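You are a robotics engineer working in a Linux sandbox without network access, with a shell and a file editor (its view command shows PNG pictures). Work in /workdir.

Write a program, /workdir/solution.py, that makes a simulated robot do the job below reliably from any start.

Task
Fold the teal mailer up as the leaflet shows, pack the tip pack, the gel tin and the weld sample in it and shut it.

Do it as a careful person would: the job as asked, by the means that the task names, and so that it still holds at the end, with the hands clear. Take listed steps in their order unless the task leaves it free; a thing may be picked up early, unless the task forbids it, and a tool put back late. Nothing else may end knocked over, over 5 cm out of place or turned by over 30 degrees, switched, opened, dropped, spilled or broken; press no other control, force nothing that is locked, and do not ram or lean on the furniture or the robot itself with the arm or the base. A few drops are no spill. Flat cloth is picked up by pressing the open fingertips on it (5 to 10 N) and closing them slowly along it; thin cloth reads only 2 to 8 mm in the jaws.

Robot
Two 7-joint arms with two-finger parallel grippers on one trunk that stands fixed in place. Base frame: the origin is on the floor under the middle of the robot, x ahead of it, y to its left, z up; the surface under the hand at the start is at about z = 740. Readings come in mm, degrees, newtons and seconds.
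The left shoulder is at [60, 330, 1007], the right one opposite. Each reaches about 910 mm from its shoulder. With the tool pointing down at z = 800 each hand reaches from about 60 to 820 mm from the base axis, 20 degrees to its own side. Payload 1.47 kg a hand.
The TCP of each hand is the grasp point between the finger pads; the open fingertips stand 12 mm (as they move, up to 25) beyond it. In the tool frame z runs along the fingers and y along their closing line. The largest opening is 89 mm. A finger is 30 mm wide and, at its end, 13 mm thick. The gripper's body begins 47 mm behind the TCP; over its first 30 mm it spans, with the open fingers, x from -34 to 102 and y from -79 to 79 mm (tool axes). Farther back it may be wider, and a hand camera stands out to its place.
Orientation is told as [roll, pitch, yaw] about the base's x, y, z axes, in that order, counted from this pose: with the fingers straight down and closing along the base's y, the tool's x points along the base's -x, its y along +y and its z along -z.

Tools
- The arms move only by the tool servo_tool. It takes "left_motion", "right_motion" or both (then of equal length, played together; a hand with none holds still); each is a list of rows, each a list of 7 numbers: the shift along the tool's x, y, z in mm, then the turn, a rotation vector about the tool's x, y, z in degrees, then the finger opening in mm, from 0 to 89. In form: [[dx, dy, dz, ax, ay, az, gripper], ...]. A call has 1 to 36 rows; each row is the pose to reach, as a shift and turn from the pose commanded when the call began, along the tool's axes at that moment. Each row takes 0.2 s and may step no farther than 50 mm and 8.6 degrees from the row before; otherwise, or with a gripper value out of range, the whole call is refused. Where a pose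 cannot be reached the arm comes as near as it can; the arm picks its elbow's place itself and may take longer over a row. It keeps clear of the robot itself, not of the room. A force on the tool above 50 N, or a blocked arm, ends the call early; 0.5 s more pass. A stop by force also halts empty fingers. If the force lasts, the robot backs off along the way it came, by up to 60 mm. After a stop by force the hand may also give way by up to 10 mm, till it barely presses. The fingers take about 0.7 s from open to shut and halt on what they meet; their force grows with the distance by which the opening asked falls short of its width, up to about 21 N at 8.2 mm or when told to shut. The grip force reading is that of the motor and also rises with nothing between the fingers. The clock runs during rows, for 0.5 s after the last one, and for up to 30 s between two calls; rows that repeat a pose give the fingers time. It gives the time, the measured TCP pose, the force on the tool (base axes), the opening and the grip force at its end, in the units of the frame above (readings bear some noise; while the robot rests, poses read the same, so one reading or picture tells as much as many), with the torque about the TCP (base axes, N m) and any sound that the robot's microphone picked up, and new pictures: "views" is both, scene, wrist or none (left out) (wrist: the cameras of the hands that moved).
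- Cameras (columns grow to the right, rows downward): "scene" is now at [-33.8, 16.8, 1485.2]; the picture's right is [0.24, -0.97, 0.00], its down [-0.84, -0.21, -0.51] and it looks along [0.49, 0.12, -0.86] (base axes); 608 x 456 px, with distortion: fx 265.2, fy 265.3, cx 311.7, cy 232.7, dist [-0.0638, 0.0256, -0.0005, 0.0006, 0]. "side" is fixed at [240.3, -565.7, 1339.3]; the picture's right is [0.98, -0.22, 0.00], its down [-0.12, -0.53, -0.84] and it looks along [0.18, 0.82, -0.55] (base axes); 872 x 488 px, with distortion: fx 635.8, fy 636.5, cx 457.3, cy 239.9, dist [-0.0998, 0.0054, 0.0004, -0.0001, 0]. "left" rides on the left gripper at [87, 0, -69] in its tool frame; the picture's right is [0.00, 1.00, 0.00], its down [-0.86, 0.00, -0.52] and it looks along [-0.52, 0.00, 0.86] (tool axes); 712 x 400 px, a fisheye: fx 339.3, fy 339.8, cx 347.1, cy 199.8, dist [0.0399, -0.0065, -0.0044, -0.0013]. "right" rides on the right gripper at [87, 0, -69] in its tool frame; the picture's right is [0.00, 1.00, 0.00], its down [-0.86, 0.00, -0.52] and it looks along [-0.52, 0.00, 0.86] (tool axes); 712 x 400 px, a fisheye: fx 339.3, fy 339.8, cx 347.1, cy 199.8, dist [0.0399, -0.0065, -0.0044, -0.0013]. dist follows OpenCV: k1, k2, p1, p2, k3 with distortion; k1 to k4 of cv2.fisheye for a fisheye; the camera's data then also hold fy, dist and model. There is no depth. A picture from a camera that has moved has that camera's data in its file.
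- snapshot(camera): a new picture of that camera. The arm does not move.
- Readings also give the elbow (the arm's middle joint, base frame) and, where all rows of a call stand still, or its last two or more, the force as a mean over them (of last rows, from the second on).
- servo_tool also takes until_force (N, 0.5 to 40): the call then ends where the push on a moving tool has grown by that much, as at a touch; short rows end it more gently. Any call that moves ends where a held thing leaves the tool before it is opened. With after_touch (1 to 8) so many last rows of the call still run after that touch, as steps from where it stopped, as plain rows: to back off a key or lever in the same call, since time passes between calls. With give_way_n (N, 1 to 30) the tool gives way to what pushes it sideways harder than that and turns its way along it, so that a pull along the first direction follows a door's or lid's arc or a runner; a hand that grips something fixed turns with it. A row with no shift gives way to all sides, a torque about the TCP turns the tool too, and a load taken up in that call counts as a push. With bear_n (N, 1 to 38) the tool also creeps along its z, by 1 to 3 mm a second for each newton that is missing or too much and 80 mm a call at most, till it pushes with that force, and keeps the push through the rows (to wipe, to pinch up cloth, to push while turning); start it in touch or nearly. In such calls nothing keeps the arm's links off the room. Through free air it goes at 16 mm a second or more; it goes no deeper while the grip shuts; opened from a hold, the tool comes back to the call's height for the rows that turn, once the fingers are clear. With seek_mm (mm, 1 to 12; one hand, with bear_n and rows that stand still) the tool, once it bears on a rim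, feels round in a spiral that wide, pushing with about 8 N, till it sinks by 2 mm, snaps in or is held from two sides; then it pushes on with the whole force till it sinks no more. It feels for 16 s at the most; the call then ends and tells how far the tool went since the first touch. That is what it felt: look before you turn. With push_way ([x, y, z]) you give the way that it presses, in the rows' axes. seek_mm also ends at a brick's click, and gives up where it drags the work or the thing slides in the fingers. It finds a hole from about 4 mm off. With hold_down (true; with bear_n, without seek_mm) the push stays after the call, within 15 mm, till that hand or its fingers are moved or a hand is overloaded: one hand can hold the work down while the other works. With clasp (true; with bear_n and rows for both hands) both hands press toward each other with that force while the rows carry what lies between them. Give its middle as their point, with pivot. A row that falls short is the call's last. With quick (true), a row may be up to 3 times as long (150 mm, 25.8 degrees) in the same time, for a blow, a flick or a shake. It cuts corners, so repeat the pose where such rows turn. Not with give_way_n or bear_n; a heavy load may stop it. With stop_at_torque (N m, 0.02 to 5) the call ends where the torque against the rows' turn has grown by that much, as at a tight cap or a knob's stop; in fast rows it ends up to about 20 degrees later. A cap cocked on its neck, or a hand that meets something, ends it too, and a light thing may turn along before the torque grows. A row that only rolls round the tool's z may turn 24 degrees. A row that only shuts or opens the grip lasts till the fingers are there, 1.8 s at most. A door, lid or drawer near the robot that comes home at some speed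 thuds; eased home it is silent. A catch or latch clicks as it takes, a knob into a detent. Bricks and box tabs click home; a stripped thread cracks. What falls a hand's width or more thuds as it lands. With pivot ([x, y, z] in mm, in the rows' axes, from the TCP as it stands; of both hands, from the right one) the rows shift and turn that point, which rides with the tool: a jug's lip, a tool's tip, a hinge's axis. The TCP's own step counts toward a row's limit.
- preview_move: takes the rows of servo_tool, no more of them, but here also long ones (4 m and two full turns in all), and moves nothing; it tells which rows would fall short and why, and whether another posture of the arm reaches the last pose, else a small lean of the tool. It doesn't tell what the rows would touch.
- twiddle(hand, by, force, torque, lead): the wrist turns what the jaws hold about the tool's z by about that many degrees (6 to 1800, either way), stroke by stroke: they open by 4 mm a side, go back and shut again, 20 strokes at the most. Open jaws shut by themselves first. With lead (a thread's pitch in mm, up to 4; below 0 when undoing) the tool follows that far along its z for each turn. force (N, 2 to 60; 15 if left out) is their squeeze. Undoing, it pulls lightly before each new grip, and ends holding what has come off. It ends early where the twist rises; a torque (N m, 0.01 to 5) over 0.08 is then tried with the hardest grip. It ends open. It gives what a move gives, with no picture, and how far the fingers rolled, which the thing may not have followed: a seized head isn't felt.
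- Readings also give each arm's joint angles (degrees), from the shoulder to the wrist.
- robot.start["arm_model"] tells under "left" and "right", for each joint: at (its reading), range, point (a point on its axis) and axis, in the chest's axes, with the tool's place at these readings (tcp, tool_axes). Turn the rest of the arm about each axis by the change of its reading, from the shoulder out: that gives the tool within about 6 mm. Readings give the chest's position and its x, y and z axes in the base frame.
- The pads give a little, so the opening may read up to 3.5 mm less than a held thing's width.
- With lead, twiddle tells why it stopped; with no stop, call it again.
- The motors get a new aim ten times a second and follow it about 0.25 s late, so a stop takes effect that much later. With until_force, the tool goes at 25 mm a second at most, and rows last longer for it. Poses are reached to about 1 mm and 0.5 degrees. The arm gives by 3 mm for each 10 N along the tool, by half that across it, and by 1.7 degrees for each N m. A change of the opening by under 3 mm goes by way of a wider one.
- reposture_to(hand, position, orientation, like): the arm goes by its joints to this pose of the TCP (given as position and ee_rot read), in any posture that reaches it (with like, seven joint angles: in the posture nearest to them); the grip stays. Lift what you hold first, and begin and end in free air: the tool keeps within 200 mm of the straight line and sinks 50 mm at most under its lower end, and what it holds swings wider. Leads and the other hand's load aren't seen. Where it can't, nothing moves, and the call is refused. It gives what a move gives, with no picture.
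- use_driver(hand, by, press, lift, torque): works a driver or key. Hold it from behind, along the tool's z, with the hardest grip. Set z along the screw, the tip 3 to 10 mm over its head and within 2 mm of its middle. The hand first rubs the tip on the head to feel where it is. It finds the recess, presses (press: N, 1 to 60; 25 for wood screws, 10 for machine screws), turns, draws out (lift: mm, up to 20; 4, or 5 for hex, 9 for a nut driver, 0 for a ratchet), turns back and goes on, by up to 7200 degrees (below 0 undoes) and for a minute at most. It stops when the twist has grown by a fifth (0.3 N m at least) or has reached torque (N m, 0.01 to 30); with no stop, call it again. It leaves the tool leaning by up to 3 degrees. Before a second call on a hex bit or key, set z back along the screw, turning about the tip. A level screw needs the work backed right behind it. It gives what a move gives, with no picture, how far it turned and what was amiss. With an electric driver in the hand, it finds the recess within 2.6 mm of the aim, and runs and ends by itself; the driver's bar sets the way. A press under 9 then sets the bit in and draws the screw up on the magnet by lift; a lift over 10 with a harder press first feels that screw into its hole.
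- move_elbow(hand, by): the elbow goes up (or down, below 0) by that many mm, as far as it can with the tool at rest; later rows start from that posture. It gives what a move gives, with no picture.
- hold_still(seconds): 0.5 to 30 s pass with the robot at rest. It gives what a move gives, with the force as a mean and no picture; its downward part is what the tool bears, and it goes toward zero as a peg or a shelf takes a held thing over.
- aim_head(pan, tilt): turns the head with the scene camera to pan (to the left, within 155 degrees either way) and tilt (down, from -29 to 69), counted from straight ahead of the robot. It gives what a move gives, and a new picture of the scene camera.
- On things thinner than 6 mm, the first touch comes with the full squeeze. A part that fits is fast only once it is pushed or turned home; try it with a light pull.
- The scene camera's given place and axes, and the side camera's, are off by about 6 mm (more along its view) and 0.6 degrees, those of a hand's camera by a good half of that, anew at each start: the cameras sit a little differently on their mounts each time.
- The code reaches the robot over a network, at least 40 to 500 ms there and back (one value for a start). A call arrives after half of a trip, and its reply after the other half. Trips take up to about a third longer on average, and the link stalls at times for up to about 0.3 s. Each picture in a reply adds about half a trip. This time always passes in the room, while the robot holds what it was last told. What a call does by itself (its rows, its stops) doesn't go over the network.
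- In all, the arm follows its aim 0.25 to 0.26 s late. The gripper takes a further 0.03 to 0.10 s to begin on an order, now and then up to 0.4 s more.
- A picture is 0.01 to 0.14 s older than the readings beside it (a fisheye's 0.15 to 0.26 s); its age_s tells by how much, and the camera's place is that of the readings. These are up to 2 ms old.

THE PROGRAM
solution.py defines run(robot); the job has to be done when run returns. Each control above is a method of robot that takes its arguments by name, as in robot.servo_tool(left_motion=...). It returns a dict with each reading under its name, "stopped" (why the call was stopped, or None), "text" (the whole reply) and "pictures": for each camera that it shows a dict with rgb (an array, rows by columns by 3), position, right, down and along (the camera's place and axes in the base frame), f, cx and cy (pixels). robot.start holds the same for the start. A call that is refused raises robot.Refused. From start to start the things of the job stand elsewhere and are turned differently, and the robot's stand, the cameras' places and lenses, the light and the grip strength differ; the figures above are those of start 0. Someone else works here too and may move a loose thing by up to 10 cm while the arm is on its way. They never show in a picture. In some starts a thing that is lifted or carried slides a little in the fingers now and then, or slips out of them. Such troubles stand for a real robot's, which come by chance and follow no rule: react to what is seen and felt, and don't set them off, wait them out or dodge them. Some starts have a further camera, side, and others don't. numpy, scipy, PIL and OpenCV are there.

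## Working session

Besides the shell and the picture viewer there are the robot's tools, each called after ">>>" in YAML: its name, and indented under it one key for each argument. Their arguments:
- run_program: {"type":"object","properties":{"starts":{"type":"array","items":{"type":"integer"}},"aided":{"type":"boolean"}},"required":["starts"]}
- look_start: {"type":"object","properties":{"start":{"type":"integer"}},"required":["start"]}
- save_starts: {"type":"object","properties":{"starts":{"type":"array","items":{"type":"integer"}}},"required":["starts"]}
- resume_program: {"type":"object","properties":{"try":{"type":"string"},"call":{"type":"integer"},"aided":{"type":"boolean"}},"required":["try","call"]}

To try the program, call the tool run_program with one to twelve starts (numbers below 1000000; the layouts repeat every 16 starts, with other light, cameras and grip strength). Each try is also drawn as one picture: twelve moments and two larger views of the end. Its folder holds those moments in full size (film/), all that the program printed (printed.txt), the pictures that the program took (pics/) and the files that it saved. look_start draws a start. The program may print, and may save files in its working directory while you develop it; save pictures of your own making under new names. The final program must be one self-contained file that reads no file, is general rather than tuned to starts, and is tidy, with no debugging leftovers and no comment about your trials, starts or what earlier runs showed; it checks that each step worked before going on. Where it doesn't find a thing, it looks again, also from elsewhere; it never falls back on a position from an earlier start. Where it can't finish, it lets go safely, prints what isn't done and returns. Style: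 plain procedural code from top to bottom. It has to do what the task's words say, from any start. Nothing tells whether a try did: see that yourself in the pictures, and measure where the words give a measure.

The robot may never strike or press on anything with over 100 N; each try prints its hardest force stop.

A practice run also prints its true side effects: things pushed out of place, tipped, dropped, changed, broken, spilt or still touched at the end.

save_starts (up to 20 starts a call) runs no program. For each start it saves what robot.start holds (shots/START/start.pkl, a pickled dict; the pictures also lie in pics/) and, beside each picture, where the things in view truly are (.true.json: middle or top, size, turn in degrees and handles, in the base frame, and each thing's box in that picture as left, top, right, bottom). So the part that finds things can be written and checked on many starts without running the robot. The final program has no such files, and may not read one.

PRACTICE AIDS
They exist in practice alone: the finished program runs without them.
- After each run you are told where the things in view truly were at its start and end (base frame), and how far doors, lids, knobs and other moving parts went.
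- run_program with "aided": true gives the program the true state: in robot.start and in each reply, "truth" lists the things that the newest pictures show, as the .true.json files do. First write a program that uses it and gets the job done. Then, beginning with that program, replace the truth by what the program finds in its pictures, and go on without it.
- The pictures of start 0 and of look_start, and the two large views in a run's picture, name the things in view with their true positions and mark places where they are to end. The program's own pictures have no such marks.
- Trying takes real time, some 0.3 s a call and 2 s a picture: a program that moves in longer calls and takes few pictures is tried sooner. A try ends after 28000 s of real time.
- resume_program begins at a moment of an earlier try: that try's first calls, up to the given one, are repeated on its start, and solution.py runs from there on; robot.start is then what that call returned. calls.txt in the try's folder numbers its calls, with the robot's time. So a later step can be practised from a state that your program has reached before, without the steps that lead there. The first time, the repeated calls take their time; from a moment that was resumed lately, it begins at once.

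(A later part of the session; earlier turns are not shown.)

```bash
cd /workdir && cat dev/s1.py
```

```text
FRONT = np.array([0, -1., 0])
def pad(R, g, n):
    """tool offset of the pad edge of the finger on the n side"""
    return np.array([0, np.sign(R[:, 1] @ S['M'] @ np.array(n, float)) * g / 2, 0])
def polar(h0, n, th, r):
    a = np.radians(th); return np.array(h0, float) + r * (np.cos(a) * np.array(n, float) + np.sin(a) * UP)
def edge_lift(h, h0, n, L, cam, top, F=7., g=50, over=150):
    n = np.array(n, float); R = across(n, -6, cam)[0]; A = pad(R, g, n); e = polar(h0, n, 0, L + 5)
    travel(h, at(e + UP * 50, R, g, A), over); move(**{h: at(e + UP * 4, R, g, A)}, step=20); settle(h)
    move(**{h: shift(h, (0, 0, -4))}, step=2); bear(h, 3, 1.2); st('table', h, A)
    for i in range(10):
        f = force(h) @ n
        if f > F: break
        move(**{h: shift(h, -n * (8 if i == 0 else np.clip((F + 1.5 - f) / 1.5, 2, 4)))}, step=2); st('in', h, A)
    c = S['M'].T @ (S[h][0] + R @ (A + [0, 0, tipoff(g)]) - S['O']); r = (c - h0) @ n; c0 = c - n * r
    move(**{h: [at(polar(c0, n, th, r), R, g, A) for th in np.arange(2, top + 1, 2.)]}); st('arc', h, A); print(ang())
    move(**{h: shift(h, n * 30 + UP * 10)}); log('free', h)
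def first(robot):
    frame(); S['u0'] = u0 = 45
    travel('right', ([400, -200, 1000], rot_of([0, 0, -90]), 50))
    Rh = leaning((-30, 15), (0, 1, 0))
    travel('left', at((u0, 80, 150), Rh, 0)); posture('left', out=35)
    hold('left', (u0, 80), Rh)
    edge_lift('right', np.array([u0, 51.5, 0]), FRONT, 161, (-1, 0, 0), 50)
    S['O'] = S['O'] + S['M'] @ [0, 1.5, 0]
def second(robot):
    h = 'right'; g = 89; u0 = S['u0']; R = across(FRONT, 0, (-1, 0, 0))[0]; A = pad(R, g, FRONT); h0 = (u0, 51.5, 0)
    move(right=[at((u0, -120, 120), R, g, A), at((u0, -120, 18), R, g, A)])
    move(right=[at(polar(h0, FRONT, th, 158) - UP * 22, R, g, A) for th in np.arange(15, 55, 3.)]); log('arc', h)
    c = polar(h0, FRONT, 48, 103)
    move(right=[at(c + [0, -1, 12], R, 60), at(c + [0, 0, 6], R, 20)] + [at(c + [0, 0, 6], R, 0)] * 3, step=8); log('grasp', h)
    lift('left', 120); move(left=shift('left', (-200, 0, 100))); log('let', h)
def carry(robot):
    h = 'right'; u0 = S['u0']
    move(right=at((u0, -51.5, 5), S[h][1], 0), step=10); lift(h, 35)
    S['O'] = np.array([360, 240, 740.]); S['M'] = turn(UP, -90); R = across(FRONT, 0, (-1, 0, 0))[0]
    move(right=at((u0, -51.5, 40), R, 0), step=15, astep=4); log('carried', h)
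    move(right=at((u0, -51.5, 5), R, 0), step=10); log('down', h); snap('right'); frame()
def sweep(h0, n, th, L, d):
    """where the pad's lower edge is when it has pushed the panel to th"""
    if th < 90: return polar(h0, n, th, L) + np.array(n) * 1.4 - UP * (L - d) * np.sin(np.radians(th))
    return polar(h0, n, th, d) + polar((0, 0, 0), n, th - 90, 1.4)
def watch(robot, tag, n=1, dt=1):
    for i in range(n): note(robot.hold_still(seconds=dt)); print(tag, S['r']['clock'], ang())

def corner(R, n):
    """tool offset of the closed fingertips' corner that leads along n"""
    d = R.T @ S['M'] @ np.array(n, float)
    return np.array([0, 9 * np.sign(d[1]), 0]) if abs(d[1]) > abs(d[0]) else np.array([15 * np.sign(d[0]), 0, 0])
def face(h0, n, th, d): return polar(h0, n, th, d) + polar((0, 0, 0), n, th - 90, 1.4)

def front(robot):
    h = 'right'; u0 = S['u0']; h0 = (u0, -51.5, 1.3)
    Rh = leaning((-30, 20), (0, 1, 0))
    travel('left', at((u0, 36, 150), Rh, 0)); posture('left', out=35)
    hold('left', (u0, 36), Rh)
    move(right=[(None, None, 40)] * 2 + [(S[h][0] + UP * 65, None, 40)])
    R = leaning((0, -20), (-1, 0, 0)); A = corner(R, -FRONT)
    move(right=[at((u0, -110, 70), R, 0, A), at((u0, -110, 30), R, 0, A), at((u0, -110, 30), R, 0, A)])
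    move(right=[at(face(h0, FRONT, th, 46), R, 0, A) for th in np.arange(50, 151, 10.)]); log('pushed', h)
    watch(robot, 'held', 1, 10)
    move(right=[at(face(h0, FRONT, th, 46), R, 0, A) for th in np.arange(150, 59, -10.)]); log('free', h)
    move(right=shift(h, (0, -10, 80)))
    hold('right', (185, 0), leaning((10, 0), (1, 0, 0)), 50, 25, over=130)
    lift('left', 150)
def back(robot):
    h = 'left'; n = -FRONT; u = 30; h0 = (u, 51.5, 1.3)
    lean = lambda th: leaning((-10, np.interp(th, [30, 90], [0, 25])), (-1, 0, 0))
    R = lean(0); A = corner(R, FRONT)
    travel(h, at((u, 262, 130), R, 0, A), 200); move(left=at((u, 262, 45), R, 0, A)); log('behind', h)
    way = [at(sweep(h0, n, th, 205, 180) - UP * max(0, 60 - th) / 4, lean(th), 0, A) for th in np.arange(20, 66, 5.)]
    way += [at(face(h0, n, th, np.interp(th, [70, 100], [178, 160])), lean(th), 0, A) for th in np.arange(70, 131, 5.)]
    move(left=way); log('up', h); watch(robot, 'held', 1, 2); R = lean(90)
    move(left=[at(face(h0, n, th, 160), R, 0, A) for th in (120, 110, 105)]); log('eased', h)
    move(left=at(face(h0, n, 103, 85), R, 0, A), step=20); log('slid', h)
    move(left=[at(face(h0, n, th, 85), R, 0, A) for th in np.arange(105, 141, 5.)]); log('over', h)
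    move(left=[at(face(h0, n, th, d), R, 0, A) for th, d in ((141, 70), (143, 55), (148, 50), (150, 50))]); log('pushed', h)
    watch(robot, 'held', 1, 10)
    move(left=[at(face(h0, n, th, d), R, 0, A) for th, d in ((140, 50), (130, 50), (120, 55), (110, 55), (100, 55), (90, 55), (80, 55), (70, 65))]); log('free', h)
    move(left=shift(h, (0, 40, 180))); lift('right', 100); angles('back', ('right', 'left')); frame()
def side_of(h): return 1 if h == 'right' else -1
def other(h): return 'left' if h == 'right' else 'right'

def facing(h): return (-.36, -1, 0) if h == 'left' else (0, -1, 0)
def hold_base(h, f=25):
    s = side_of(h); R = leaning((12 * s, 0), facing(h))
    hover(h, at((54 * s, -10, 170), R, 0), 10 if h == 'left' else 25)
    hold(h, (54 * s, -10), R, 0, f)
def hold_flap(h):
    s = side_of(h); R = leaning((22 * s, 0), (s, 0, 0))
    hover(h, at((140 * s, -8, 110), R, 50), 10); hold(h, (132 * s, -8), R, 50, 25)
def let_go(h):
    move(**{h: [(None, None, 15), (None, None, 30), (None, None, 30), (S[h][0] + UP * 100, None, 30)]})
def touch(p, R, d):
    """closed fingertips whose leading corner along d lies in the plane through p"""
    d = np.array(d, float); t = R.T @ S['M'] @ d
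    return at(np.array(p) - d * (15 * abs(t[0]) + 7 * abs(t[1]) + 1.4), R, 0)
def ear_pose(s, e, al, R, z):
    a = np.radians(al); r = np.interp(al, [0, 40, 85, 95, 125], [42, 42, 31, 31, 40])
    return touch((s * (90 + r * np.cos(a)), e * (52.5 - r * np.sin(a)), z), R, (-s * np.sin(a), -e * np.cos(a), 0))
def ear(h, e, a0, top, R, z, wait):
    s = side_of(h); P = lambda al: ear_pose(s, e, al, R(al), z); p = P(a0)
    travel(h, (p[0] + S['M'] @ [35 * s, 0, 30], p[1], 0), 100); move(**{h: p}); log('by ear', h)
    move(**{h: [P(al) for al in np.arange(a0 + 10, top + 1, 10)]}); log('ear', h)
    if wait: note(S['robot'].hold_still(seconds=wait))
    move(**{h: [P(al) for al in np.arange(top, 94, -10.)] + [P(min(top, 95))]}); move(**{h: [shift(h, (25 * s, 0, 0)), shift(h, (70 * s, -10, 60))]}); log('free', h)
def ears(h):
    s = side_of(h); hold_base(other(h)); R = leaning((38 * s, 0), (s, 0, 0))
    hover(h, at((180 * s, 70, 100), R, 0), 10)
    ear(h, 1, -30, 80, lambda al: R, 22, 0)
    R = leaning((25 * s, -22 if s > 0 else -20), facing(h))
    hover(h, at((180 * s, 0, 120), R, 0), 0 if h == 'left' else 35)
    ear(h, 1, 17, 147, lambda al: R, 18, 5)
    ear(h, -1, -23, 147, lambda al: leaning((s * np.interp(al, [20, 90], [30, 15]), 0), facing(h)), 16, 5); angles('ears', (h,)); frame()
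def ears_r(robot): ears('right'); lift('left', 150)
def ears_l(robot):
    move(left=shift('left', (-120, 0, 0))); ears('left')
def side_wall(h):
    s = side_of(h); n = np.array([s, 0, 0.]); g = 40; v = -10; h0 = np.array([93.2 * s, v, 0])
    Rl = lambda lean: leaning((lean * s, 0), FRONT)
    outer = lambda p, lean, g: at(p, Rl(lean), g, pad(Rl(lean), g, n))
    R = Rl(6); A = pad(R, g, n); e = polar(h0, n, 0, 131)
    travel(h, outer(e + UP * 50, 6, g), 100); move(**{h: outer(e + UP * 4, 6, g)}, step=20); settle(h)
    move(**{h: shift(h, (0, 0, -4))}, step=2); bear(h, 3, 1.2); st('table', h, A)
    for i in range(10):
        f = force(h) @ n
        if f > 4.5: break
        move(**{h: shift(h, -n * (8 if i == 0 else 2))}, step=2); st('in', h, A)
    c = S['M'].T @ (S[h][0] + R @ (A + [0, 0, tipoff(g)]) - S['O']); r = (c - h0) @ n - 60; c0 = c - n * r
    for a in (0, 33):
        move(**{h: [outer(polar(c0, n, th, r), 6 + th / 6, g) for th in np.arange(a + 3, a + 34, 3.)]}); log('lifted', h)
    note(S['robot'].hold_still(seconds=2))
    move(**{h: [outer(polar(c0, n, 62, r + 8), 17, g), outer(polar(c0, n, 45, r + 14), 18, g), outer(polar(c0, n, 25, r + 14), 20, g), outer((222 * s, v, 8), 20, g)]}, step=10); log('released', h); snap(h)
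    move(**{h: [outer((u * s, v, z), 20, g) for u, z in ((203, 8), (192, 20), (182, 31), (172, 37), (166, 39))]}, step=8); log('scooped', h)
    move(**{h: [outer((166 * s, v, 39), 20, x) for x in (30, 20, 10, 3)] + [(None, None, 0)] * 3}); log('grasped', h)
    held = lambda th, lean, g=0: outer(polar(polar(h0 + UP * 1.35, n, th, 58), n, 90 - lean, 33) + n * 1.4, lean, g)
    move(**{h: [held(th, np.interp(th, [10, 90], [20, 5])) for th in np.arange(10, 51, 5.)]}); log('half', h)
    move(**{h: [held(th, np.interp(th, [10, 90], [20, 5])) for th in np.arange(55, 96, 5.)]}); log('up', h)
    note(S['robot'].hold_still(seconds=4)); snap(h)
    if S['truth']['teal mailer ' + h + ' outer wall']['now'] < 40: raise Abort()
    move(**{h: [held(th, np.interp(th, [50, 90], [15, 5])) for th in np.arange(90, 54, -5.)] + [(None, None, 16)] * 3}); log('opened', h)
    move(**{h: [shift(h, (13 * s, 0, 50)), shift(h, (55 * s, 0, 50))]}); log('off', h); snap(h)
def side_over(h):
    s = side_of(h); n = np.array([s, 0, 0.]); v = -10
    Rl = lambda lean: leaning((lean * s, 0), FRONT)
    outer = lambda p, lean, g: at(p, Rl(lean), g, pad(Rl(lean), g, n))
    inner = lambda p, lean, g: at(p, Rl(lean), g, pad(Rl(lean), g, -n))
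    move(**{h: [inner((190 * s, v, 125), 15, 10), inner((185 * s, v, 76), 15, 10), inner((150 * s, v, 74), 20, 30), inner((125 * s, v, 78), 20, 40), inner((101 * s, v, 80), 20, 50)]}, step=15); log('upright', h)
    for u, z in ((85, 77), (75, 70), (68, 62)):
        move(**{h: inner((u * s, v, z), 20, 55)}, step=4); log('break', h)
    move(**{h: inner((55 * s, v, 62), 20, 55)}, step=6); log('over', h)
    move(**{h: [outer((u * s, v, z), lean, g) for u, z, lean, g in ((97, 45, 20, 47), (97, 39, 12, 43), (98, 35, 3, 38), (100, 30, -7, 31))]}, step=5, astep=3); log('down', h)
    move(**{h: [outer((99 * s, v, 29), -8, x) for x in (25, 19, 13, 7, 7)]}); log('pinch', h)
    move(**{h: [at((90 * s, v, 30), Rl(0), 4)] * 2}, astep=3); log('shut', h)
    for i in range(3):
        move(**{h: shift(h, (0, 0, -4))}, step=2); log('tug', h)
        if 'click' in S['r']['text'] or force(h)[2] > 25: break
    move(**{h: [(None, None, 25)] * 3 + [at((90 * s, v, 75), Rl(0), 25), at((90 * s, v, 75), Rl(6), 0)] + [(None, None, 0)] * 2}); log('off', h)
    move(**{h: at((90 * s, v, 63), Rl(6), 0)}, step=5); bear(h, 10); log('top', h)
    move(**{h: at((90 * s, v, 110), Rl(6), 30)}); angles('side', (h,)); frame()
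def hold_side(h):
    s = side_of(h); R = leaning((0, 0), FRONT); P = lambda z, g: at((89.7 * s, -30, z), R, g)
    move(**{h: [P(80, 30), P(32, 30)]}, step=15); move(**{h: [P(32, 15), P(32, 0), P(32, 0), P(32, 0)]}); bear(h, 5); log('hold', h)
def restore(robot):
    h = 'left'; s = side_of(h); hold_flap('right'); angles('held', (h,)); frame()
    R = leaning((15 * s, 0), facing(h)); P = lambda v, z: touch((60 * s, v, z), R, (0, 1, 0))
    travel(h, P(-75, 90), 110); move(**{h: P(-70, 42)}); move(**{h: P(-49, 42)}, step=8); log('front', h); note(robot.hold_still(seconds=3)); move(**{h: P(-70, 42)}, step=8); log('free', h)
    R = leaning((10 * s, 0), facing(h)); P = lambda v, z: touch((40 * s, v, z), R, (0, -1, 0))
    move(**{h: [shift(h, (0, 0, 100)), P(-60, 290), P(125, 290), P(115, 200)]}); angles('behind', ('right', 'side'))
    move(**{h: P(33, 200)}, step=15); log('back', h); note(robot.hold_still(seconds=3)); move(**{h: P(100, 200)}, step=15); log('free', h)
    move(**{h: [P(100, 290), shift(h, (150 * s, 0, 90)), shift(h, (150 * s, -110, 40))]})
    hover(h, at((210 * s, -10, 130), leaning((6 * s, 0), FRONT), 40), 0); angles('restored', (h,)); frame()
def side_r(robot):
    hold_side('left'); hover('right', at((210, -10, 130), leaning((6, 0), FRONT), 40), 25); angles('held', ('right',)); frame(); side_wall('right')
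def over_r(robot): side_over('right')

def side_l(robot): side_wall('left')
def over_l(robot): side_over('left')
def probe(robot):
    h = 'left'; s = -1; R = leaning((8 * s, 0), FRONT)
    def top(f):
        move(left=at((90 * s, -5, 75), R, 0)); move(left=at((90 * s, -5, 63), R, 0), step=5)
        for x in f: bear(h, x); log('top', h)
        move(left=at((90 * s, -5, 85), R, 0)); log('off', h)
    R2 = leaning((20 * s, 0), facing(h)); P = lambda v, z: touch((60 * s, v, z), R2, (0, 1, 0))
    top((8, 16))
    move(left=[P(-40, 90), P(-68, 90), P(-68, 42)]); move(left=P(-49, 42), step=8); log('front', h); move(left=[P(-68, 42), P(-68, 90)], step=15); log('free', h)
    top((8, 16))
    move(left=at((-90, 10, 120), leaning((-15, 0), FRONT), 89)); angles('end', ('left',))
```

```bash
cd /workdir && cat dev/s2.py dev/m.py; cat mk.sh rs lg
```

```text
ITEMS = (('tip pack', 40, 3, -44), ('gel tin', 47, 3, 43), ('weld sample', 4, 7, -2))
def upright(heading_deg): return turn(UP, heading_deg + 180) @ R0
def pack_one(name, width, z, u):
    h = 'right'; t = S['truth'][name]; c = np.array([*t['centre'][:2], 740. + z]); print(t)
    w = c[:2] - SHOULDER[h]; az = np.degrees(np.arctan2(w[1], w[0]))
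    hd = az + 90 if name == 'gel tin' else az - 20 + (t['yaw'] - az + 20) % 180
    R = upright(hd); g = width + 24; P = lambda dz, g: (c + UP * (tipoff(width) + dz), R, g)
    gate = lambda g: at((250, -10, 110), leaning((0, 0), FRONT), g)
    travel(h, gate(g)); travel(h, P(110, g)); snap(h); move(right=[P(30, g)]); move(right=P(0, g), step=12)
    move(right=[P(0, width), P(0, 0)] + [P(0, 0)] * 3); log('grasp', h); print(G(h))
    move(right=P(90, 0), step=25); log('lifted', h)
    lean = -np.sign(u) * 12 * (abs(u) > 20); R = leaning((lean, -4), FRONT)
    Q = lambda dz, g: (at((u, 0, 2.7 + z + dz), R, width)[0], R, g)
    travel(h, gate(0)); travel(h, Q(85, 0)); snap(h); frame()
    move(right=Q(20, 0), step=15); log('in', h)
    move(right=Q(2 + abs(lean) * .4, 0), step=5); log('down', h)
    move(right=[(None, None, width + 7)] * 4); log('open', h)
    move(right=(S[h][0] - R[:, 2] * 95, None, None), step=20); log('out', h); snap(h); print(S['truth'][name])
def pack(robot):
    let_go('left'); move(left=[shift('left', (-60, 0, 100)), shift('left', (-200, 0, 130))])
    for c in ('scene', 'side', 'right'): snap(c)
    frame(); lift('right', 40)
    for name, width, z, u in ITEMS: pack_one(name, width, z, u)
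def hold_wall(h, lean=-12):
    s = side_of(h); R = leaning((8 * 0, lean), FRONT); P = lambda z, g: at((89.7 * s, -28, z), R, g)
    travel(h, at((200 * s, -40, 130), R, 30)); move(**{h: [P(90, 30)]}); move(**{h: [P(36, 30)]}, step=15); move(**{h: [P(36, 15), P(36, 0), P(36, 0), P(36, 0)]}); bear(h, 5); log('hold', h)
def leave_wall(h):
    s = side_of(h); move(**{h: [(None, None, 15), (None, None, 30), (None, None, 30), (S[h][0] + UP * 45, None, 30), (S[h][0] + S['M'] @ [110 * s, -20, 90], None, 30)]})
def wing(h):
    s = side_of(h); R = leaning((45 * s, 0), (s, 0, 0)); v0 = 58.5; z = 108; g = 58
    P = lambda u, v, g: at((s * u, v, z), R, g, pad(R, g, FRONT) + [-15, 0, 0])
    hover(h, P(175, 80, g), 10, over=200); move(**{h: P(124, 78, g)}); log('behind', h)
    def arc(th):
        a = np.radians(th); r = np.interp(th, [0, 60, 100, 130], [42, 42, 40, 40]); t = np.interp(th, [0, 45, 89, 91], [13, 7, 7, 0])
        return P(82 + r * np.cos(a) + 1.4 * np.sin(a), v0 - r * np.sin(a) + 1.4 * np.cos(a) + t, g)
    for a in (0, 30, 60, 90):
        move(**{h: [arc(th) for th in np.arange(a + 10, a + 31, 10.)]}); log('wing', h)
    move(**{h: [P(54, 28, 45), P(52, 36, 28), P(52, 44, 16)] + [P(52, 46, 14)] * 2}); log('pinched', h)
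    note(S['robot'].hold_still(seconds=3)); snap(h); log('held', h)
    move(**{h: [P(52, 36, 30), P(56, 24, 50), P(70, 14, 62), P(95, 14, 62), P(170, 14, 62)]}, step=20); log('free', h); angles('wing', (h,)); frame()
def wing_r(robot):
    move(right=at((250, -10, 130), leaning((0, 0), FRONT), 58)); hold_wall('left'); wing('right'); leave_wall('left')
def wing_l(robot):
    hover('right', at((220, -40, 150), leaning((0, -12), FRONT), 30), 25, over=200); hold_wall('right'); wing('left'); leave_wall('right')
LH = np.array([0, 53.5, 59.3])
def ridge(phi): return polar(LH, FRONT, phi, 99.6)
def on_tuck(u, phi, th, d, out=0.): return polar(polar(ridge(phi), FRONT, phi - th, d), FRONT, phi - th + 90, out) + [u, 0, 0]
def crease(robot):
    stop_behind()
    h = 'right'; u = 42; R1 = leaning((45, 0), (-1, 0, 0)); d = 29
    def P(th, back, g, phi=89):
        X = turn(S['M'][:, 0], 90 - phi + th); p, R, g = at(on_tuck(u, phi, th, d), X @ R1, g); return p - R[:, 2] * back, R, g
    hover(h, P(0, 80, 40), 25); snap(h); log('above', h); move(right=P(0, 0, 40), step=15); move(right=[P(0, 0, 15)] + [P(0, 0, 0)] * 3); log('grasp', h)
    for a in (0, 30, 60):
        move(right=[P(th, 0, 0) for th in np.arange(a + 5, a + 31, 5.)]); log('bent', h)
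    note(robot.hold_still(seconds=3))
    move(right=[P(th, 0, 0) for th in (80, 70, 60, 52)] + [P(52, 0, 15), P(52, 0, 30), P(52, 0, 30), P(52, 80, 30)]); log('free', h); angles('creased', (h,)); frame()
def stop_pose(v, up=0):
    R = leaning((-20, 35), (0, 1, 0)); c = np.array([-15, 0, 30. + up])
    c[1] = v - min((S['M'].T @ R @ [x, y, 0])[1] for x in (-15, 15) for y in (-48, 48)); return at(c, R, 89)
def stop_behind(h='left'):
    p = stop_pose(95, 60); hover(h, (p[0] + S['M'] @ [-120, 0, 0], p[1], 89), 10, over=200); move(left=[p, stop_pose(70)]); move(left=stop_pose(55), step=8); log('stop', h)
def roof(phi, th, lam, u=15, out=1.4):
    d = np.interp(phi, [15, 60, 80], [21, 27, 31])
    f = on_tuck(u, phi, th, d, out); y = polar((0, 0, 0), -FRONT, lam, 1); n = polar((0, 0, 0), FRONT, phi + 90, 1)
    g = ((LH - f) @ n + 1.4) / (y @ n)
    if phi - th > lam - 5: g = (ridge(phi) - f) @ y + 5
    return at(f + y * g / 2, rolled(lam), g, (-15, 0, 0))
def rolled(lam): return turn(S['M'][:, 0], lam) @ leaning((15, 0), (-1, 0, 0))
ROOF = ((89, 55, -5), (86, 70, -5), (83, 82, -8), (80, 92, -10), (74, 100, -10), (66, 105, -7), (57, 108, -2), (46, 109, 5), (35, 109, 11), (25, 108, 16), (15, 106, 21))
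def tuck(robot):
    h = 'right'; p = roof(89, 50, -5, out=10)
    lift(h, 50); travel(h, (p[0] + UP * 60, *p[1:])); move(right=p, step=15); log('over', h)
    for a, b in ((0, 3), (3, 5), (5, 7), (7, 9), (9, 11)):
        move(right=[roof(*x) for x in ROOF[a:b]], step=8); log('tuck', h)
    snap(h); snap('side')
    if S['truth']['teal mailer tuck flap']['now'] < 85: raise Abort()
def shut(robot):
    h = 'right'
    def P(phi, a, lam, g):
        R = rolled(lam); return at(polar(polar(LH, FRONT, phi, 99.6 - a), FRONT, phi + 90, 1.4) + [15, 0, 0], R, g, pad(R, g, -FRONT) + [-15, 0, 0])
    move(right=[P(14, 32, 15, 38), P(13, 32, 7, 48), P(12, 31, 0, 58), P(11, 30, 0, 70)], step=4); log('eased', h)
    for phi in (6, 2):
        move(right=P(phi, 25, 0, 70), step=4); log('press', h)
    snap(h); bear(h, 8); log('pressed', h); note(robot.hold_still(seconds=3)); move(right=shift(h, (0, 0, 60)), step=10); log('off', h)
    watch(robot, 'w', 2, 10); angles('shut', (h, 'side'))
def main(robot): stages(robot, first, second, carry, front, back, ears_r, ears_l, restore, side_l, over_l, side_r, over_r, pack, wing_r, wing_l, crease, tuck, shut)
#!/bin/bash
cd /workdir; cat dev/lib.py "${@/#/dev/}" > solution.py; python3 -m py_compile solution.py
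#!/usr/bin/env python3
# rs RUN STAGE : append the checkpoint to solution.py and tell the call to resume from
import sys,glob,pickle,base64,re
d=sorted(glob.glob('/workdir/runs/%03d_*'%int(sys.argv[1])))[0]; raw=open(f'{d}/cp_{sys.argv[2]}.pkl','rb').read(); t=pickle.loads(raw)['clock']
c=[(abs(float(l.split()[1])-t),int(l.split()[0])) for l in open(d+'/calls.txt') if 'hold_still' in l]
open('/workdir/solution.py','a').write('\nRESUME = (%r, %r)\n'%(sys.argv[2],base64.b64encode(raw).decode()))
print('try',d.split('/')[-1],'call',min(c))
#!/bin/bash
d=$(ls -d /workdir/runs/* | tail -${1:-1}); for x in $d; do echo "== $x"; sed -e "s/'//g; s/right /R /g; s/left /L /g; s/ wall//g; s/front/fr/g; s/back/bk/g; s/\[\[/[/; s/\.0\([],]\)/\1/g; s/: /:/g; s/  */ /g" $x/log.txt | cut -c1-${W:-260}; done
```

```bash
cd /workdir && cat src/a_model.py src/b_vision.py v1.py tools.py
```

```text
"""Fold the teal mailer, pack the three samples into it and shut it.

Lengths are in mm and angles in degrees. The mailer's frame stands on the bench under the middle
of the base panel: u runs to its right, v from the front wall toward the lid, z up.
"""
import re

import cv2
import numpy as np
from scipy.optimize import least_squares
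from scipy.spatial.transform import Rotation

UP = np.array([0., 0., 1.])
FRONT = np.array([0., -1., 0.])
HANDS = ('left', 'right')
SIDE = {'left': -1, 'right': 1}
OTHER = {'left': 'right', 'right': 'left'}
CARD = 2.7

# What the program knows at the moment: the last reply, the commanded pose of each hand
# (TCP, axes, opening), the mailer's pose and fold angles, and the cameras' mount errors.
now = {}


class Failed(Exception):
    """A step that cannot be finished."""


def require(good, trouble):
    if not good:
        raise Failed(trouble)


# ---------------------------------------------------------------- geometry

def turn(axis, angle):
    x, y, z = np.asarray(axis, float) / np.linalg.norm(axis)
    cross = np.array([[0, -z, y], [z, 0, -x], [-y, x, 0]])
    return np.eye(3) + np.sin(np.radians(angle)) * cross + (1 - np.cos(np.radians(angle))) * cross @ cross


def wrap(angle):
    return (angle + 180) % 360 - 180


def bearing(vector):
    return np.degrees(np.arctan2(vector[1], vector[0]))


def polar(hinge, flat, angle, radius):
    """The point at this radius from a hinge, raised by the angle from the direction `flat`."""
    a = np.radians(angle)
    return np.asarray(hinge, float) + radius * (np.cos(a) * np.asarray(flat, float) + np.sin(a) * UP)


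def mirrored(half):
    return half + [(-u, v) for u, v in half[::-1] if u]


def blank_panels():
    """name: (parent, direction away from the hinge, hinge's distance, outline), parents first."""
    panels = {
        'base': (None, None, 0, mirrored([(93.2, -51.5), (93.2, 51.5)])),
        'front wall': ('base', (0, -1, 0), 51.5,
                       mirrored([(90, -51.5), (90, -109.5), (10, -109.5), (7, -102.5), (0, -99.5)])),
        'back wall': ('base', (0, 1, 0), 51.5, mirrored([(90, 51.5), (90, 109.4)])),
        'lid': ('back wall', (0, 1, 0), 109.4, mirrored([(82, 109.4), (82, 209)])),
        'tuck flap': ('lid', (0, 1, 0), 209, mirrored([(78, 209), (78, 242), (73, 255), (60, 260)]))}
    ear = np.array([(90, 55), (138, 55), (138, 92), (112, 106), (90, 107)])
    for side, s in SIDE.items():
        for name, parent, hinge, outline in (
                ('front ear', 'front wall', 90, ear * [1, -1]),
                ('back ear', 'back wall', 90, ear),
                ('outer wall', 'base', 93.2, [(93.2, -52), (151, -52), (151, 52), (93.2, 52)]),
                ('wall top', f'{side} outer wall', 151, [(151, -50), (158, -50), (158, 50), (151, 50)]),
                ('inner wall', f'{side} wall top', 158, [(158, -48.5), (215, -45.5), (215, 45.5), (158, 48.5)]),
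                ('lid wing', 'lid', 82, [(82, 110), (100, 117), (113, 129), (131.5, 153), (131.5, 185), (82, 202)])):
            panels[f'{side} {name}'] = (parent, (s, 0, 0), hinge, np.array(outline) * [s, 1])
    return panels


PANELS = blank_panels()


def edge_samples(spacing=5.):
    """Points along all panels' edges in the flat blank: panel number, place, outward direction."""
    owner, places, outward = [], [], []
    for number, (_, _, _, outline) in enumerate(PANELS.values()):
        corners = np.column_stack([outline, np.zeros(len(outline))])
        sense = np.sign(cv2.contourArea(np.float32(outline), True))
        for a, b in zip(corners, np.roll(corners, -1, 0)):
            length = np.linalg.norm(b - a)
            for t in np.arange(spacing / 2, length - 1, spacing):
                owner.append(number)
                places.append(a + (b - a) * t / length)
                outward.append(sense * np.cross(b - a, UP) / length)
    return np.array(owner), np.array(places), np.array(outward)


EDGE_OWNER, EDGE_PLACE, EDGE_OUT = edge_samples()


def folded_edges(state):
    """The edge samples in the base frame: places, outward directions and their panels' normals."""
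    frames = {'base': (turn(UP, state['yaw']), np.array([state['x'], state['y'], now['bench'] + CARD / 2]))}
    for name, (parent, away, hinge, _) in list(PANELS.items())[1:]:
        axes, origin = frames[parent]
        fold, pivot = turn((away[1], -away[0], 0), state[name]), np.array(away) * hinge
        frames[name] = (axes @ fold, origin + axes @ (pivot - fold @ pivot))
    axes = np.array([f[0] for f in frames.values()])[EDGE_OWNER]
    origins = np.array([f[1] for f in frames.values()])[EDGE_OWNER]
    return (np.einsum('nij,nj->ni', axes, EDGE_PLACE) + origins,
            np.einsum('nij,nj->ni', axes, EDGE_OUT), axes[:, :, 2])


# ---------------------------------------------------------------- pictures

POSE = ('x', 'y', 'yaw')


def view_of(camera, picture):
    """A picture with its `teal` map: +1 on the mailer, -1 on wood and cut edges, 0 on greys."""
    rgb = cv2.GaussianBlur(np.float32(picture['rgb']), (0, 0), 0.8)
    red, green = rgb[..., 0], rgb[..., 1]
    hue = (green - red) / (green + red + 16)
    wood = min(np.percentile(hue[red >= np.percentile(red, 70)], 30), -0.06)
    teal = np.clip(hue / 0.12 - 0.3, 0, 1) - np.clip(2.5 * hue / wood - 1, 0, 1)
    return dict(picture, camera=camera, smooth=rgb, teal=np.float32(teal), tint=green - red)


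def camera_frame(view, mount=None):
    mount = now['mount'][view['camera']] if mount is None else mount
    axes = np.column_stack([view['right'], view['down'], view['along']])
    return view['position'] + axes @ mount[:3], axes @ Rotation.from_rotvec(mount[3:], degrees=True).as_matrix()


def project(view, points, mount=None):
    """Pixels of base-frame points; those outside the lens's field land far off the picture."""
    eye, axes = camera_frame(view, mount)
    x, y, z = np.moveaxis((points - eye) @ axes, -1, 0)
    k = view['dist']
    radius = np.hypot(x, y) + 1e-9
    off_axis = np.arctan2(radius, z)
    if view['model'] == 'fisheye':
        scale = off_axis * np.polyval([k[3], k[2], k[1], k[0], 1], off_axis ** 2) / radius
        a, b = x * scale, y * scale
    else:
        x, y = x / np.maximum(z, 1), y / np.maximum(z, 1)
        r2 = x * x + y * y
        scale = np.polyval([k[4], k[1], k[0], 1], r2)
        a = x * scale + 2 * k[2] * x * y + k[3] * (r2 + 2 * x * x)
        b = y * scale + 2 * k[3] * x * y + k[2] * (r2 + 2 * y * y)
    pixels = np.stack([view['f'] * a + view['cx'], view['fy'] * b + view['cy']], -1)
    return np.where(off_axis[..., None] < 1.15, pixels, -999.)


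def sample(image, pixels):
    return cv2.remap(image, np.float32(pixels), None, cv2.INTER_LINEAR)


def seen_edges(view, edges, mount=None):
    """Pixels of the edges of the faces that the camera sees, and outward normals in the picture."""
    places, outward, normals = edges
    facing = np.sign(np.sum((view['position'] - places) * normals, -1, keepdims=True))
    places = places + normals * facing * CARD / 2
    pixels, beyond, along = project(view, np.array([places, places + outward, places + np.cross(outward, normals)]), mount)
    across = (along - pixels)[..., ::-1] * [1, -1]
    across *= np.sign(np.sum(across * (beyond - pixels), -1, keepdims=True))
    return pixels, across / (np.linalg.norm(across, axis=-1, keepdims=True) + 1e-9)


def edge_hits(views, state):
    """For each edge sample, how clearly the views show teal just inside it and brown just outside."""
    edges, hits = folded_edges(state), 0
    for view in views:
        pixels, across = seen_edges(view, edges)
        teal = sample(view['teal'], pixels[:, None] + np.array([-2., -4.5, 2., 4.5])[:, None] * across[:, None])
        hits = hits + np.mean(np.clip(teal[:, :2], 0, 1) * np.clip(-teal[:, 2:], 0, 1), 1)
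    return hits


def nearest_edges(view, edges, reach):
    """The samples that have a teal-to-brown edge within reach, those edges' pixels and their normals."""
    pixels, across = seen_edges(view, edges)
    steps = np.arange(-reach - 3., reach + 4)
    lines = pixels[:, None] + steps[:, None] * across[:, None]
    teal, tint = sample(view['teal'], lines), sample(view['tint'], lines)
    drop = tint[:, :-1] - tint[:, 1:]
    is_edge = ((teal[:, :-5] > 0.5) & (teal[:, 5:] < -0.5)
               & (drop[:, 2:-2] >= drop[:, 1:-3]) & (drop[:, 2:-2] > drop[:, 3:-1]))
    found = np.flatnonzero(is_edge.any(1))
    window = np.argmin(np.where(is_edge[found], abs(steps[2:-3] + 0.5), 99), 1)[:, None] + np.arange(5)
    weights = np.maximum(drop[found[:, None], window], 1e-3)
    offset = np.sum(weights * (steps[window] + 0.5), 1) / weights.sum(1)
    return found, pixels[found] + offset[:, None] * across[found], across[found]


def refine(views, state, free, reaches=(10, 6, 4, 3), cameras=()):
    """Fit the free values of the state, and the mount errors of the given cameras, to the edges seen."""
    state, prior = dict(state), np.array([state[name] for name in free] + [0.] * 6 * len(cameras))
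    stiffness = np.array([0.3 if name in POSE else 0.15 for name in free] + [.5, .5, .5, 4, 4, 4] * len(cameras))
    for reach in reaches:
        edges = folded_edges(state)
        matches = [nearest_edges(view, edges, reach) for view in views]

        def misfit(values):
            edges = folded_edges({**state, **dict(zip(free, values))})
            mounts = dict(zip(cameras, values[len(free):].reshape(-1, 6)))
            errors = []
            for view, (found, pixels, across) in zip(views, matches):
                placed = seen_edges(view, [part[found] for part in edges], mounts.get(view['camera']))[0]
                errors.append(np.sum((placed - pixels) * across, 1))
            errors = np.concatenate(errors)
            return np.r_[errors / np.sqrt(1 + abs(errors) * 5 / reach + (errors * 2 / reach) ** 2), (values - prior) * stiffness]

        guess = np.concatenate([[state[name] for name in free], *(now['mount'][camera] for camera in cameras)])
        values = least_squares(misfit, guess, max_nfev=8).x
        state.update(zip(free, values))
        now['mount'].update(zip(cameras, values[len(free):].reshape(-1, 6)))
    return state


def search_pose(views, state, span, spin):
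    """The pose within span mm and spin degrees of the state's at which its outline fits best."""
    places, outward, _ = (part[::4] for part in folded_edges(state))
    middle = np.array([state['x'], state['y'], 0])
    grid = np.arange(-span, span + 1., 10)
    shifts = np.stack(np.meshgrid(grid, grid, [0]), -1).reshape(-1, 1, 3)
    best = (-1, state)
    for angle in np.arange(-spin, spin + 1., 5):
        inner, outer = ((places + d * outward - middle) @ turn(UP, angle).T + middle + shifts for d in (-9, 9))
        score = sum(np.sum(np.clip(sample(view['teal'], project(view, inner)), 0, 1)
                           * np.clip(-sample(view['teal'], project(view, outer)), 0, 1), 1) for view in views)
        dx, dy, _ = shifts[score.argmax(), 0]
        if score.max() > best[0]:
            best = (score.max(), dict(state, x=state['x'] + dx, y=state['y'] + dy, yaw=wrap(state['yaw'] + angle)))
    return best[1]


import pickle,lay,time,sys
exec(open('src/a_model.py').read()+open('src/b_vision.py').read())
np.set_printoptions(precision=1,suppress=True,linewidth=200)
def draw(view,state,k=1.5):
    im=cv2.resize(view['rgb'][:,:,::-1],None,fx=k,fy=k,interpolation=cv2.INTER_CUBIC); px=seen_edges(view,folded_edges(state))[0]; hit=edge_hits([view],state)
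    for p,h in zip(px,hit): cv2.circle(im,tuple(int(x) for x in (p+.5)*k),1,(0,255,255) if h>.3 else (255,0,255),-1)
    return im
if __name__=='__main__':
  for s in range(16):
    st=pickle.load(open(f'shots/{s}/start.pkl','rb')); T=lay.truth(s)['teal mailer']; now['bench']=740.; now['mount']={c:np.zeros(6) for c in st['pictures']}
    V={c:view_of(c,p) for c,p in st['pictures'].items()}; t0=time.time()
    state={n:0. for n in PANELS}|dict(x=T['centre'][0]+40,y=T['centre'][1]-30,yaw=0.)
    a=search_pose([V['scene']],state,100,180); t1=time.time(); out=[]
    for c in ('scene','left','right','side'):
        b=refine([V[c]],a,POSE,(16,10,6,4,3)); out.append((np.array([b['x']-T['centre'][0],b['y']-T['centre'][1],wrap(b['yaw']-T['yaw'])]),int(edge_hits([V[c]],b).sum())))
    print(s,*out,round(t1-t0,1),round(time.time()-t1,1))
    if s==0: cv2.imwrite('tmp/a.png',draw(V['left'],refine([V['left']],a,POSE),2))
import numpy as np, cv2, json, glob, os, sys
def load(png):
    c=json.load(open(png[:-4]+'.json')); c['rgb']=cv2.imread(png)[:,:,::-1].copy(); return c
def project(c,P):
    P=np.asarray(P,float); d=P-np.array(c['position'])
    x=d@np.array(c['right']); y=d@np.array(c['down']); z=d@np.array(c['along']); k=c['dist']
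    if c['model']=='fisheye':
        r=np.hypot(x,y)+1e-9; t=np.arctan2(r,z); td=t*(1+k[0]*t**2+k[1]*t**4+k[2]*t**6+k[3]*t**8)
        a,b=x/r*td,y/r*td
    else:
        x=x/z;y=y/z;r2=x*x+y*y; s=1+k[0]*r2+k[1]*r2**2+k[4]*r2**3
        a=x*s+2*k[2]*x*y+k[3]*(r2+2*x*x); b=y*s+k[2]*(r2+2*y*y)+2*k[3]*x*y
    return np.stack([c['f']*a+c['cx'],c['fy']*b+c['cy']],-1)
def ortho(c,O,yaw,ur,vr,z,s=2):
    u=np.arange(ur[0],ur[1],1/s); v=np.arange(vr[1],vr[0],-1/s); U,V=np.meshgrid(u,v)
    a=np.radians(yaw); P=np.stack([O[0]+U*np.cos(a)-V*np.sin(a),O[1]+U*np.sin(a)+V*np.cos(a),U*0+z],-1)
    q=project(c,P).astype(np.float32); return cv2.remap(c['rgb'][:,:,::-1],q[...,0],q[...,1],cv2.INTER_CUBIC)
def last(): return sorted(glob.glob('/workdir/runs/*'))[-1]
def sheet(files,out,cols=3,w=560,crop=None):
    ims=[]
    for f in files:
        im=cv2.imread(f)
        if crop and 'side' in f: im=im[crop[1]:crop[3],crop[0]:crop[2]]
        im=cv2.resize(im,(w,int(im.shape[0]*w/im.shape[1])),interpolation=cv2.INTER_CUBIC if w>im.shape[1] else cv2.INTER_AREA)
        cv2.putText(im,os.path.basename(f)[:-4],(5,16),0,.5,(0,255,255),1); ims.append(im)
    h=max(i.shape[0] for i in ims); ims=[cv2.copyMakeBorder(i,0,h-i.shape[0],0,0,0) for i in ims]
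    while len(ims)%cols: ims.append(ims[0]*0)
    cv2.imwrite(out,np.vstack([np.hstack(ims[i:i+cols]) for i in range(0,len(ims),cols)]))
```

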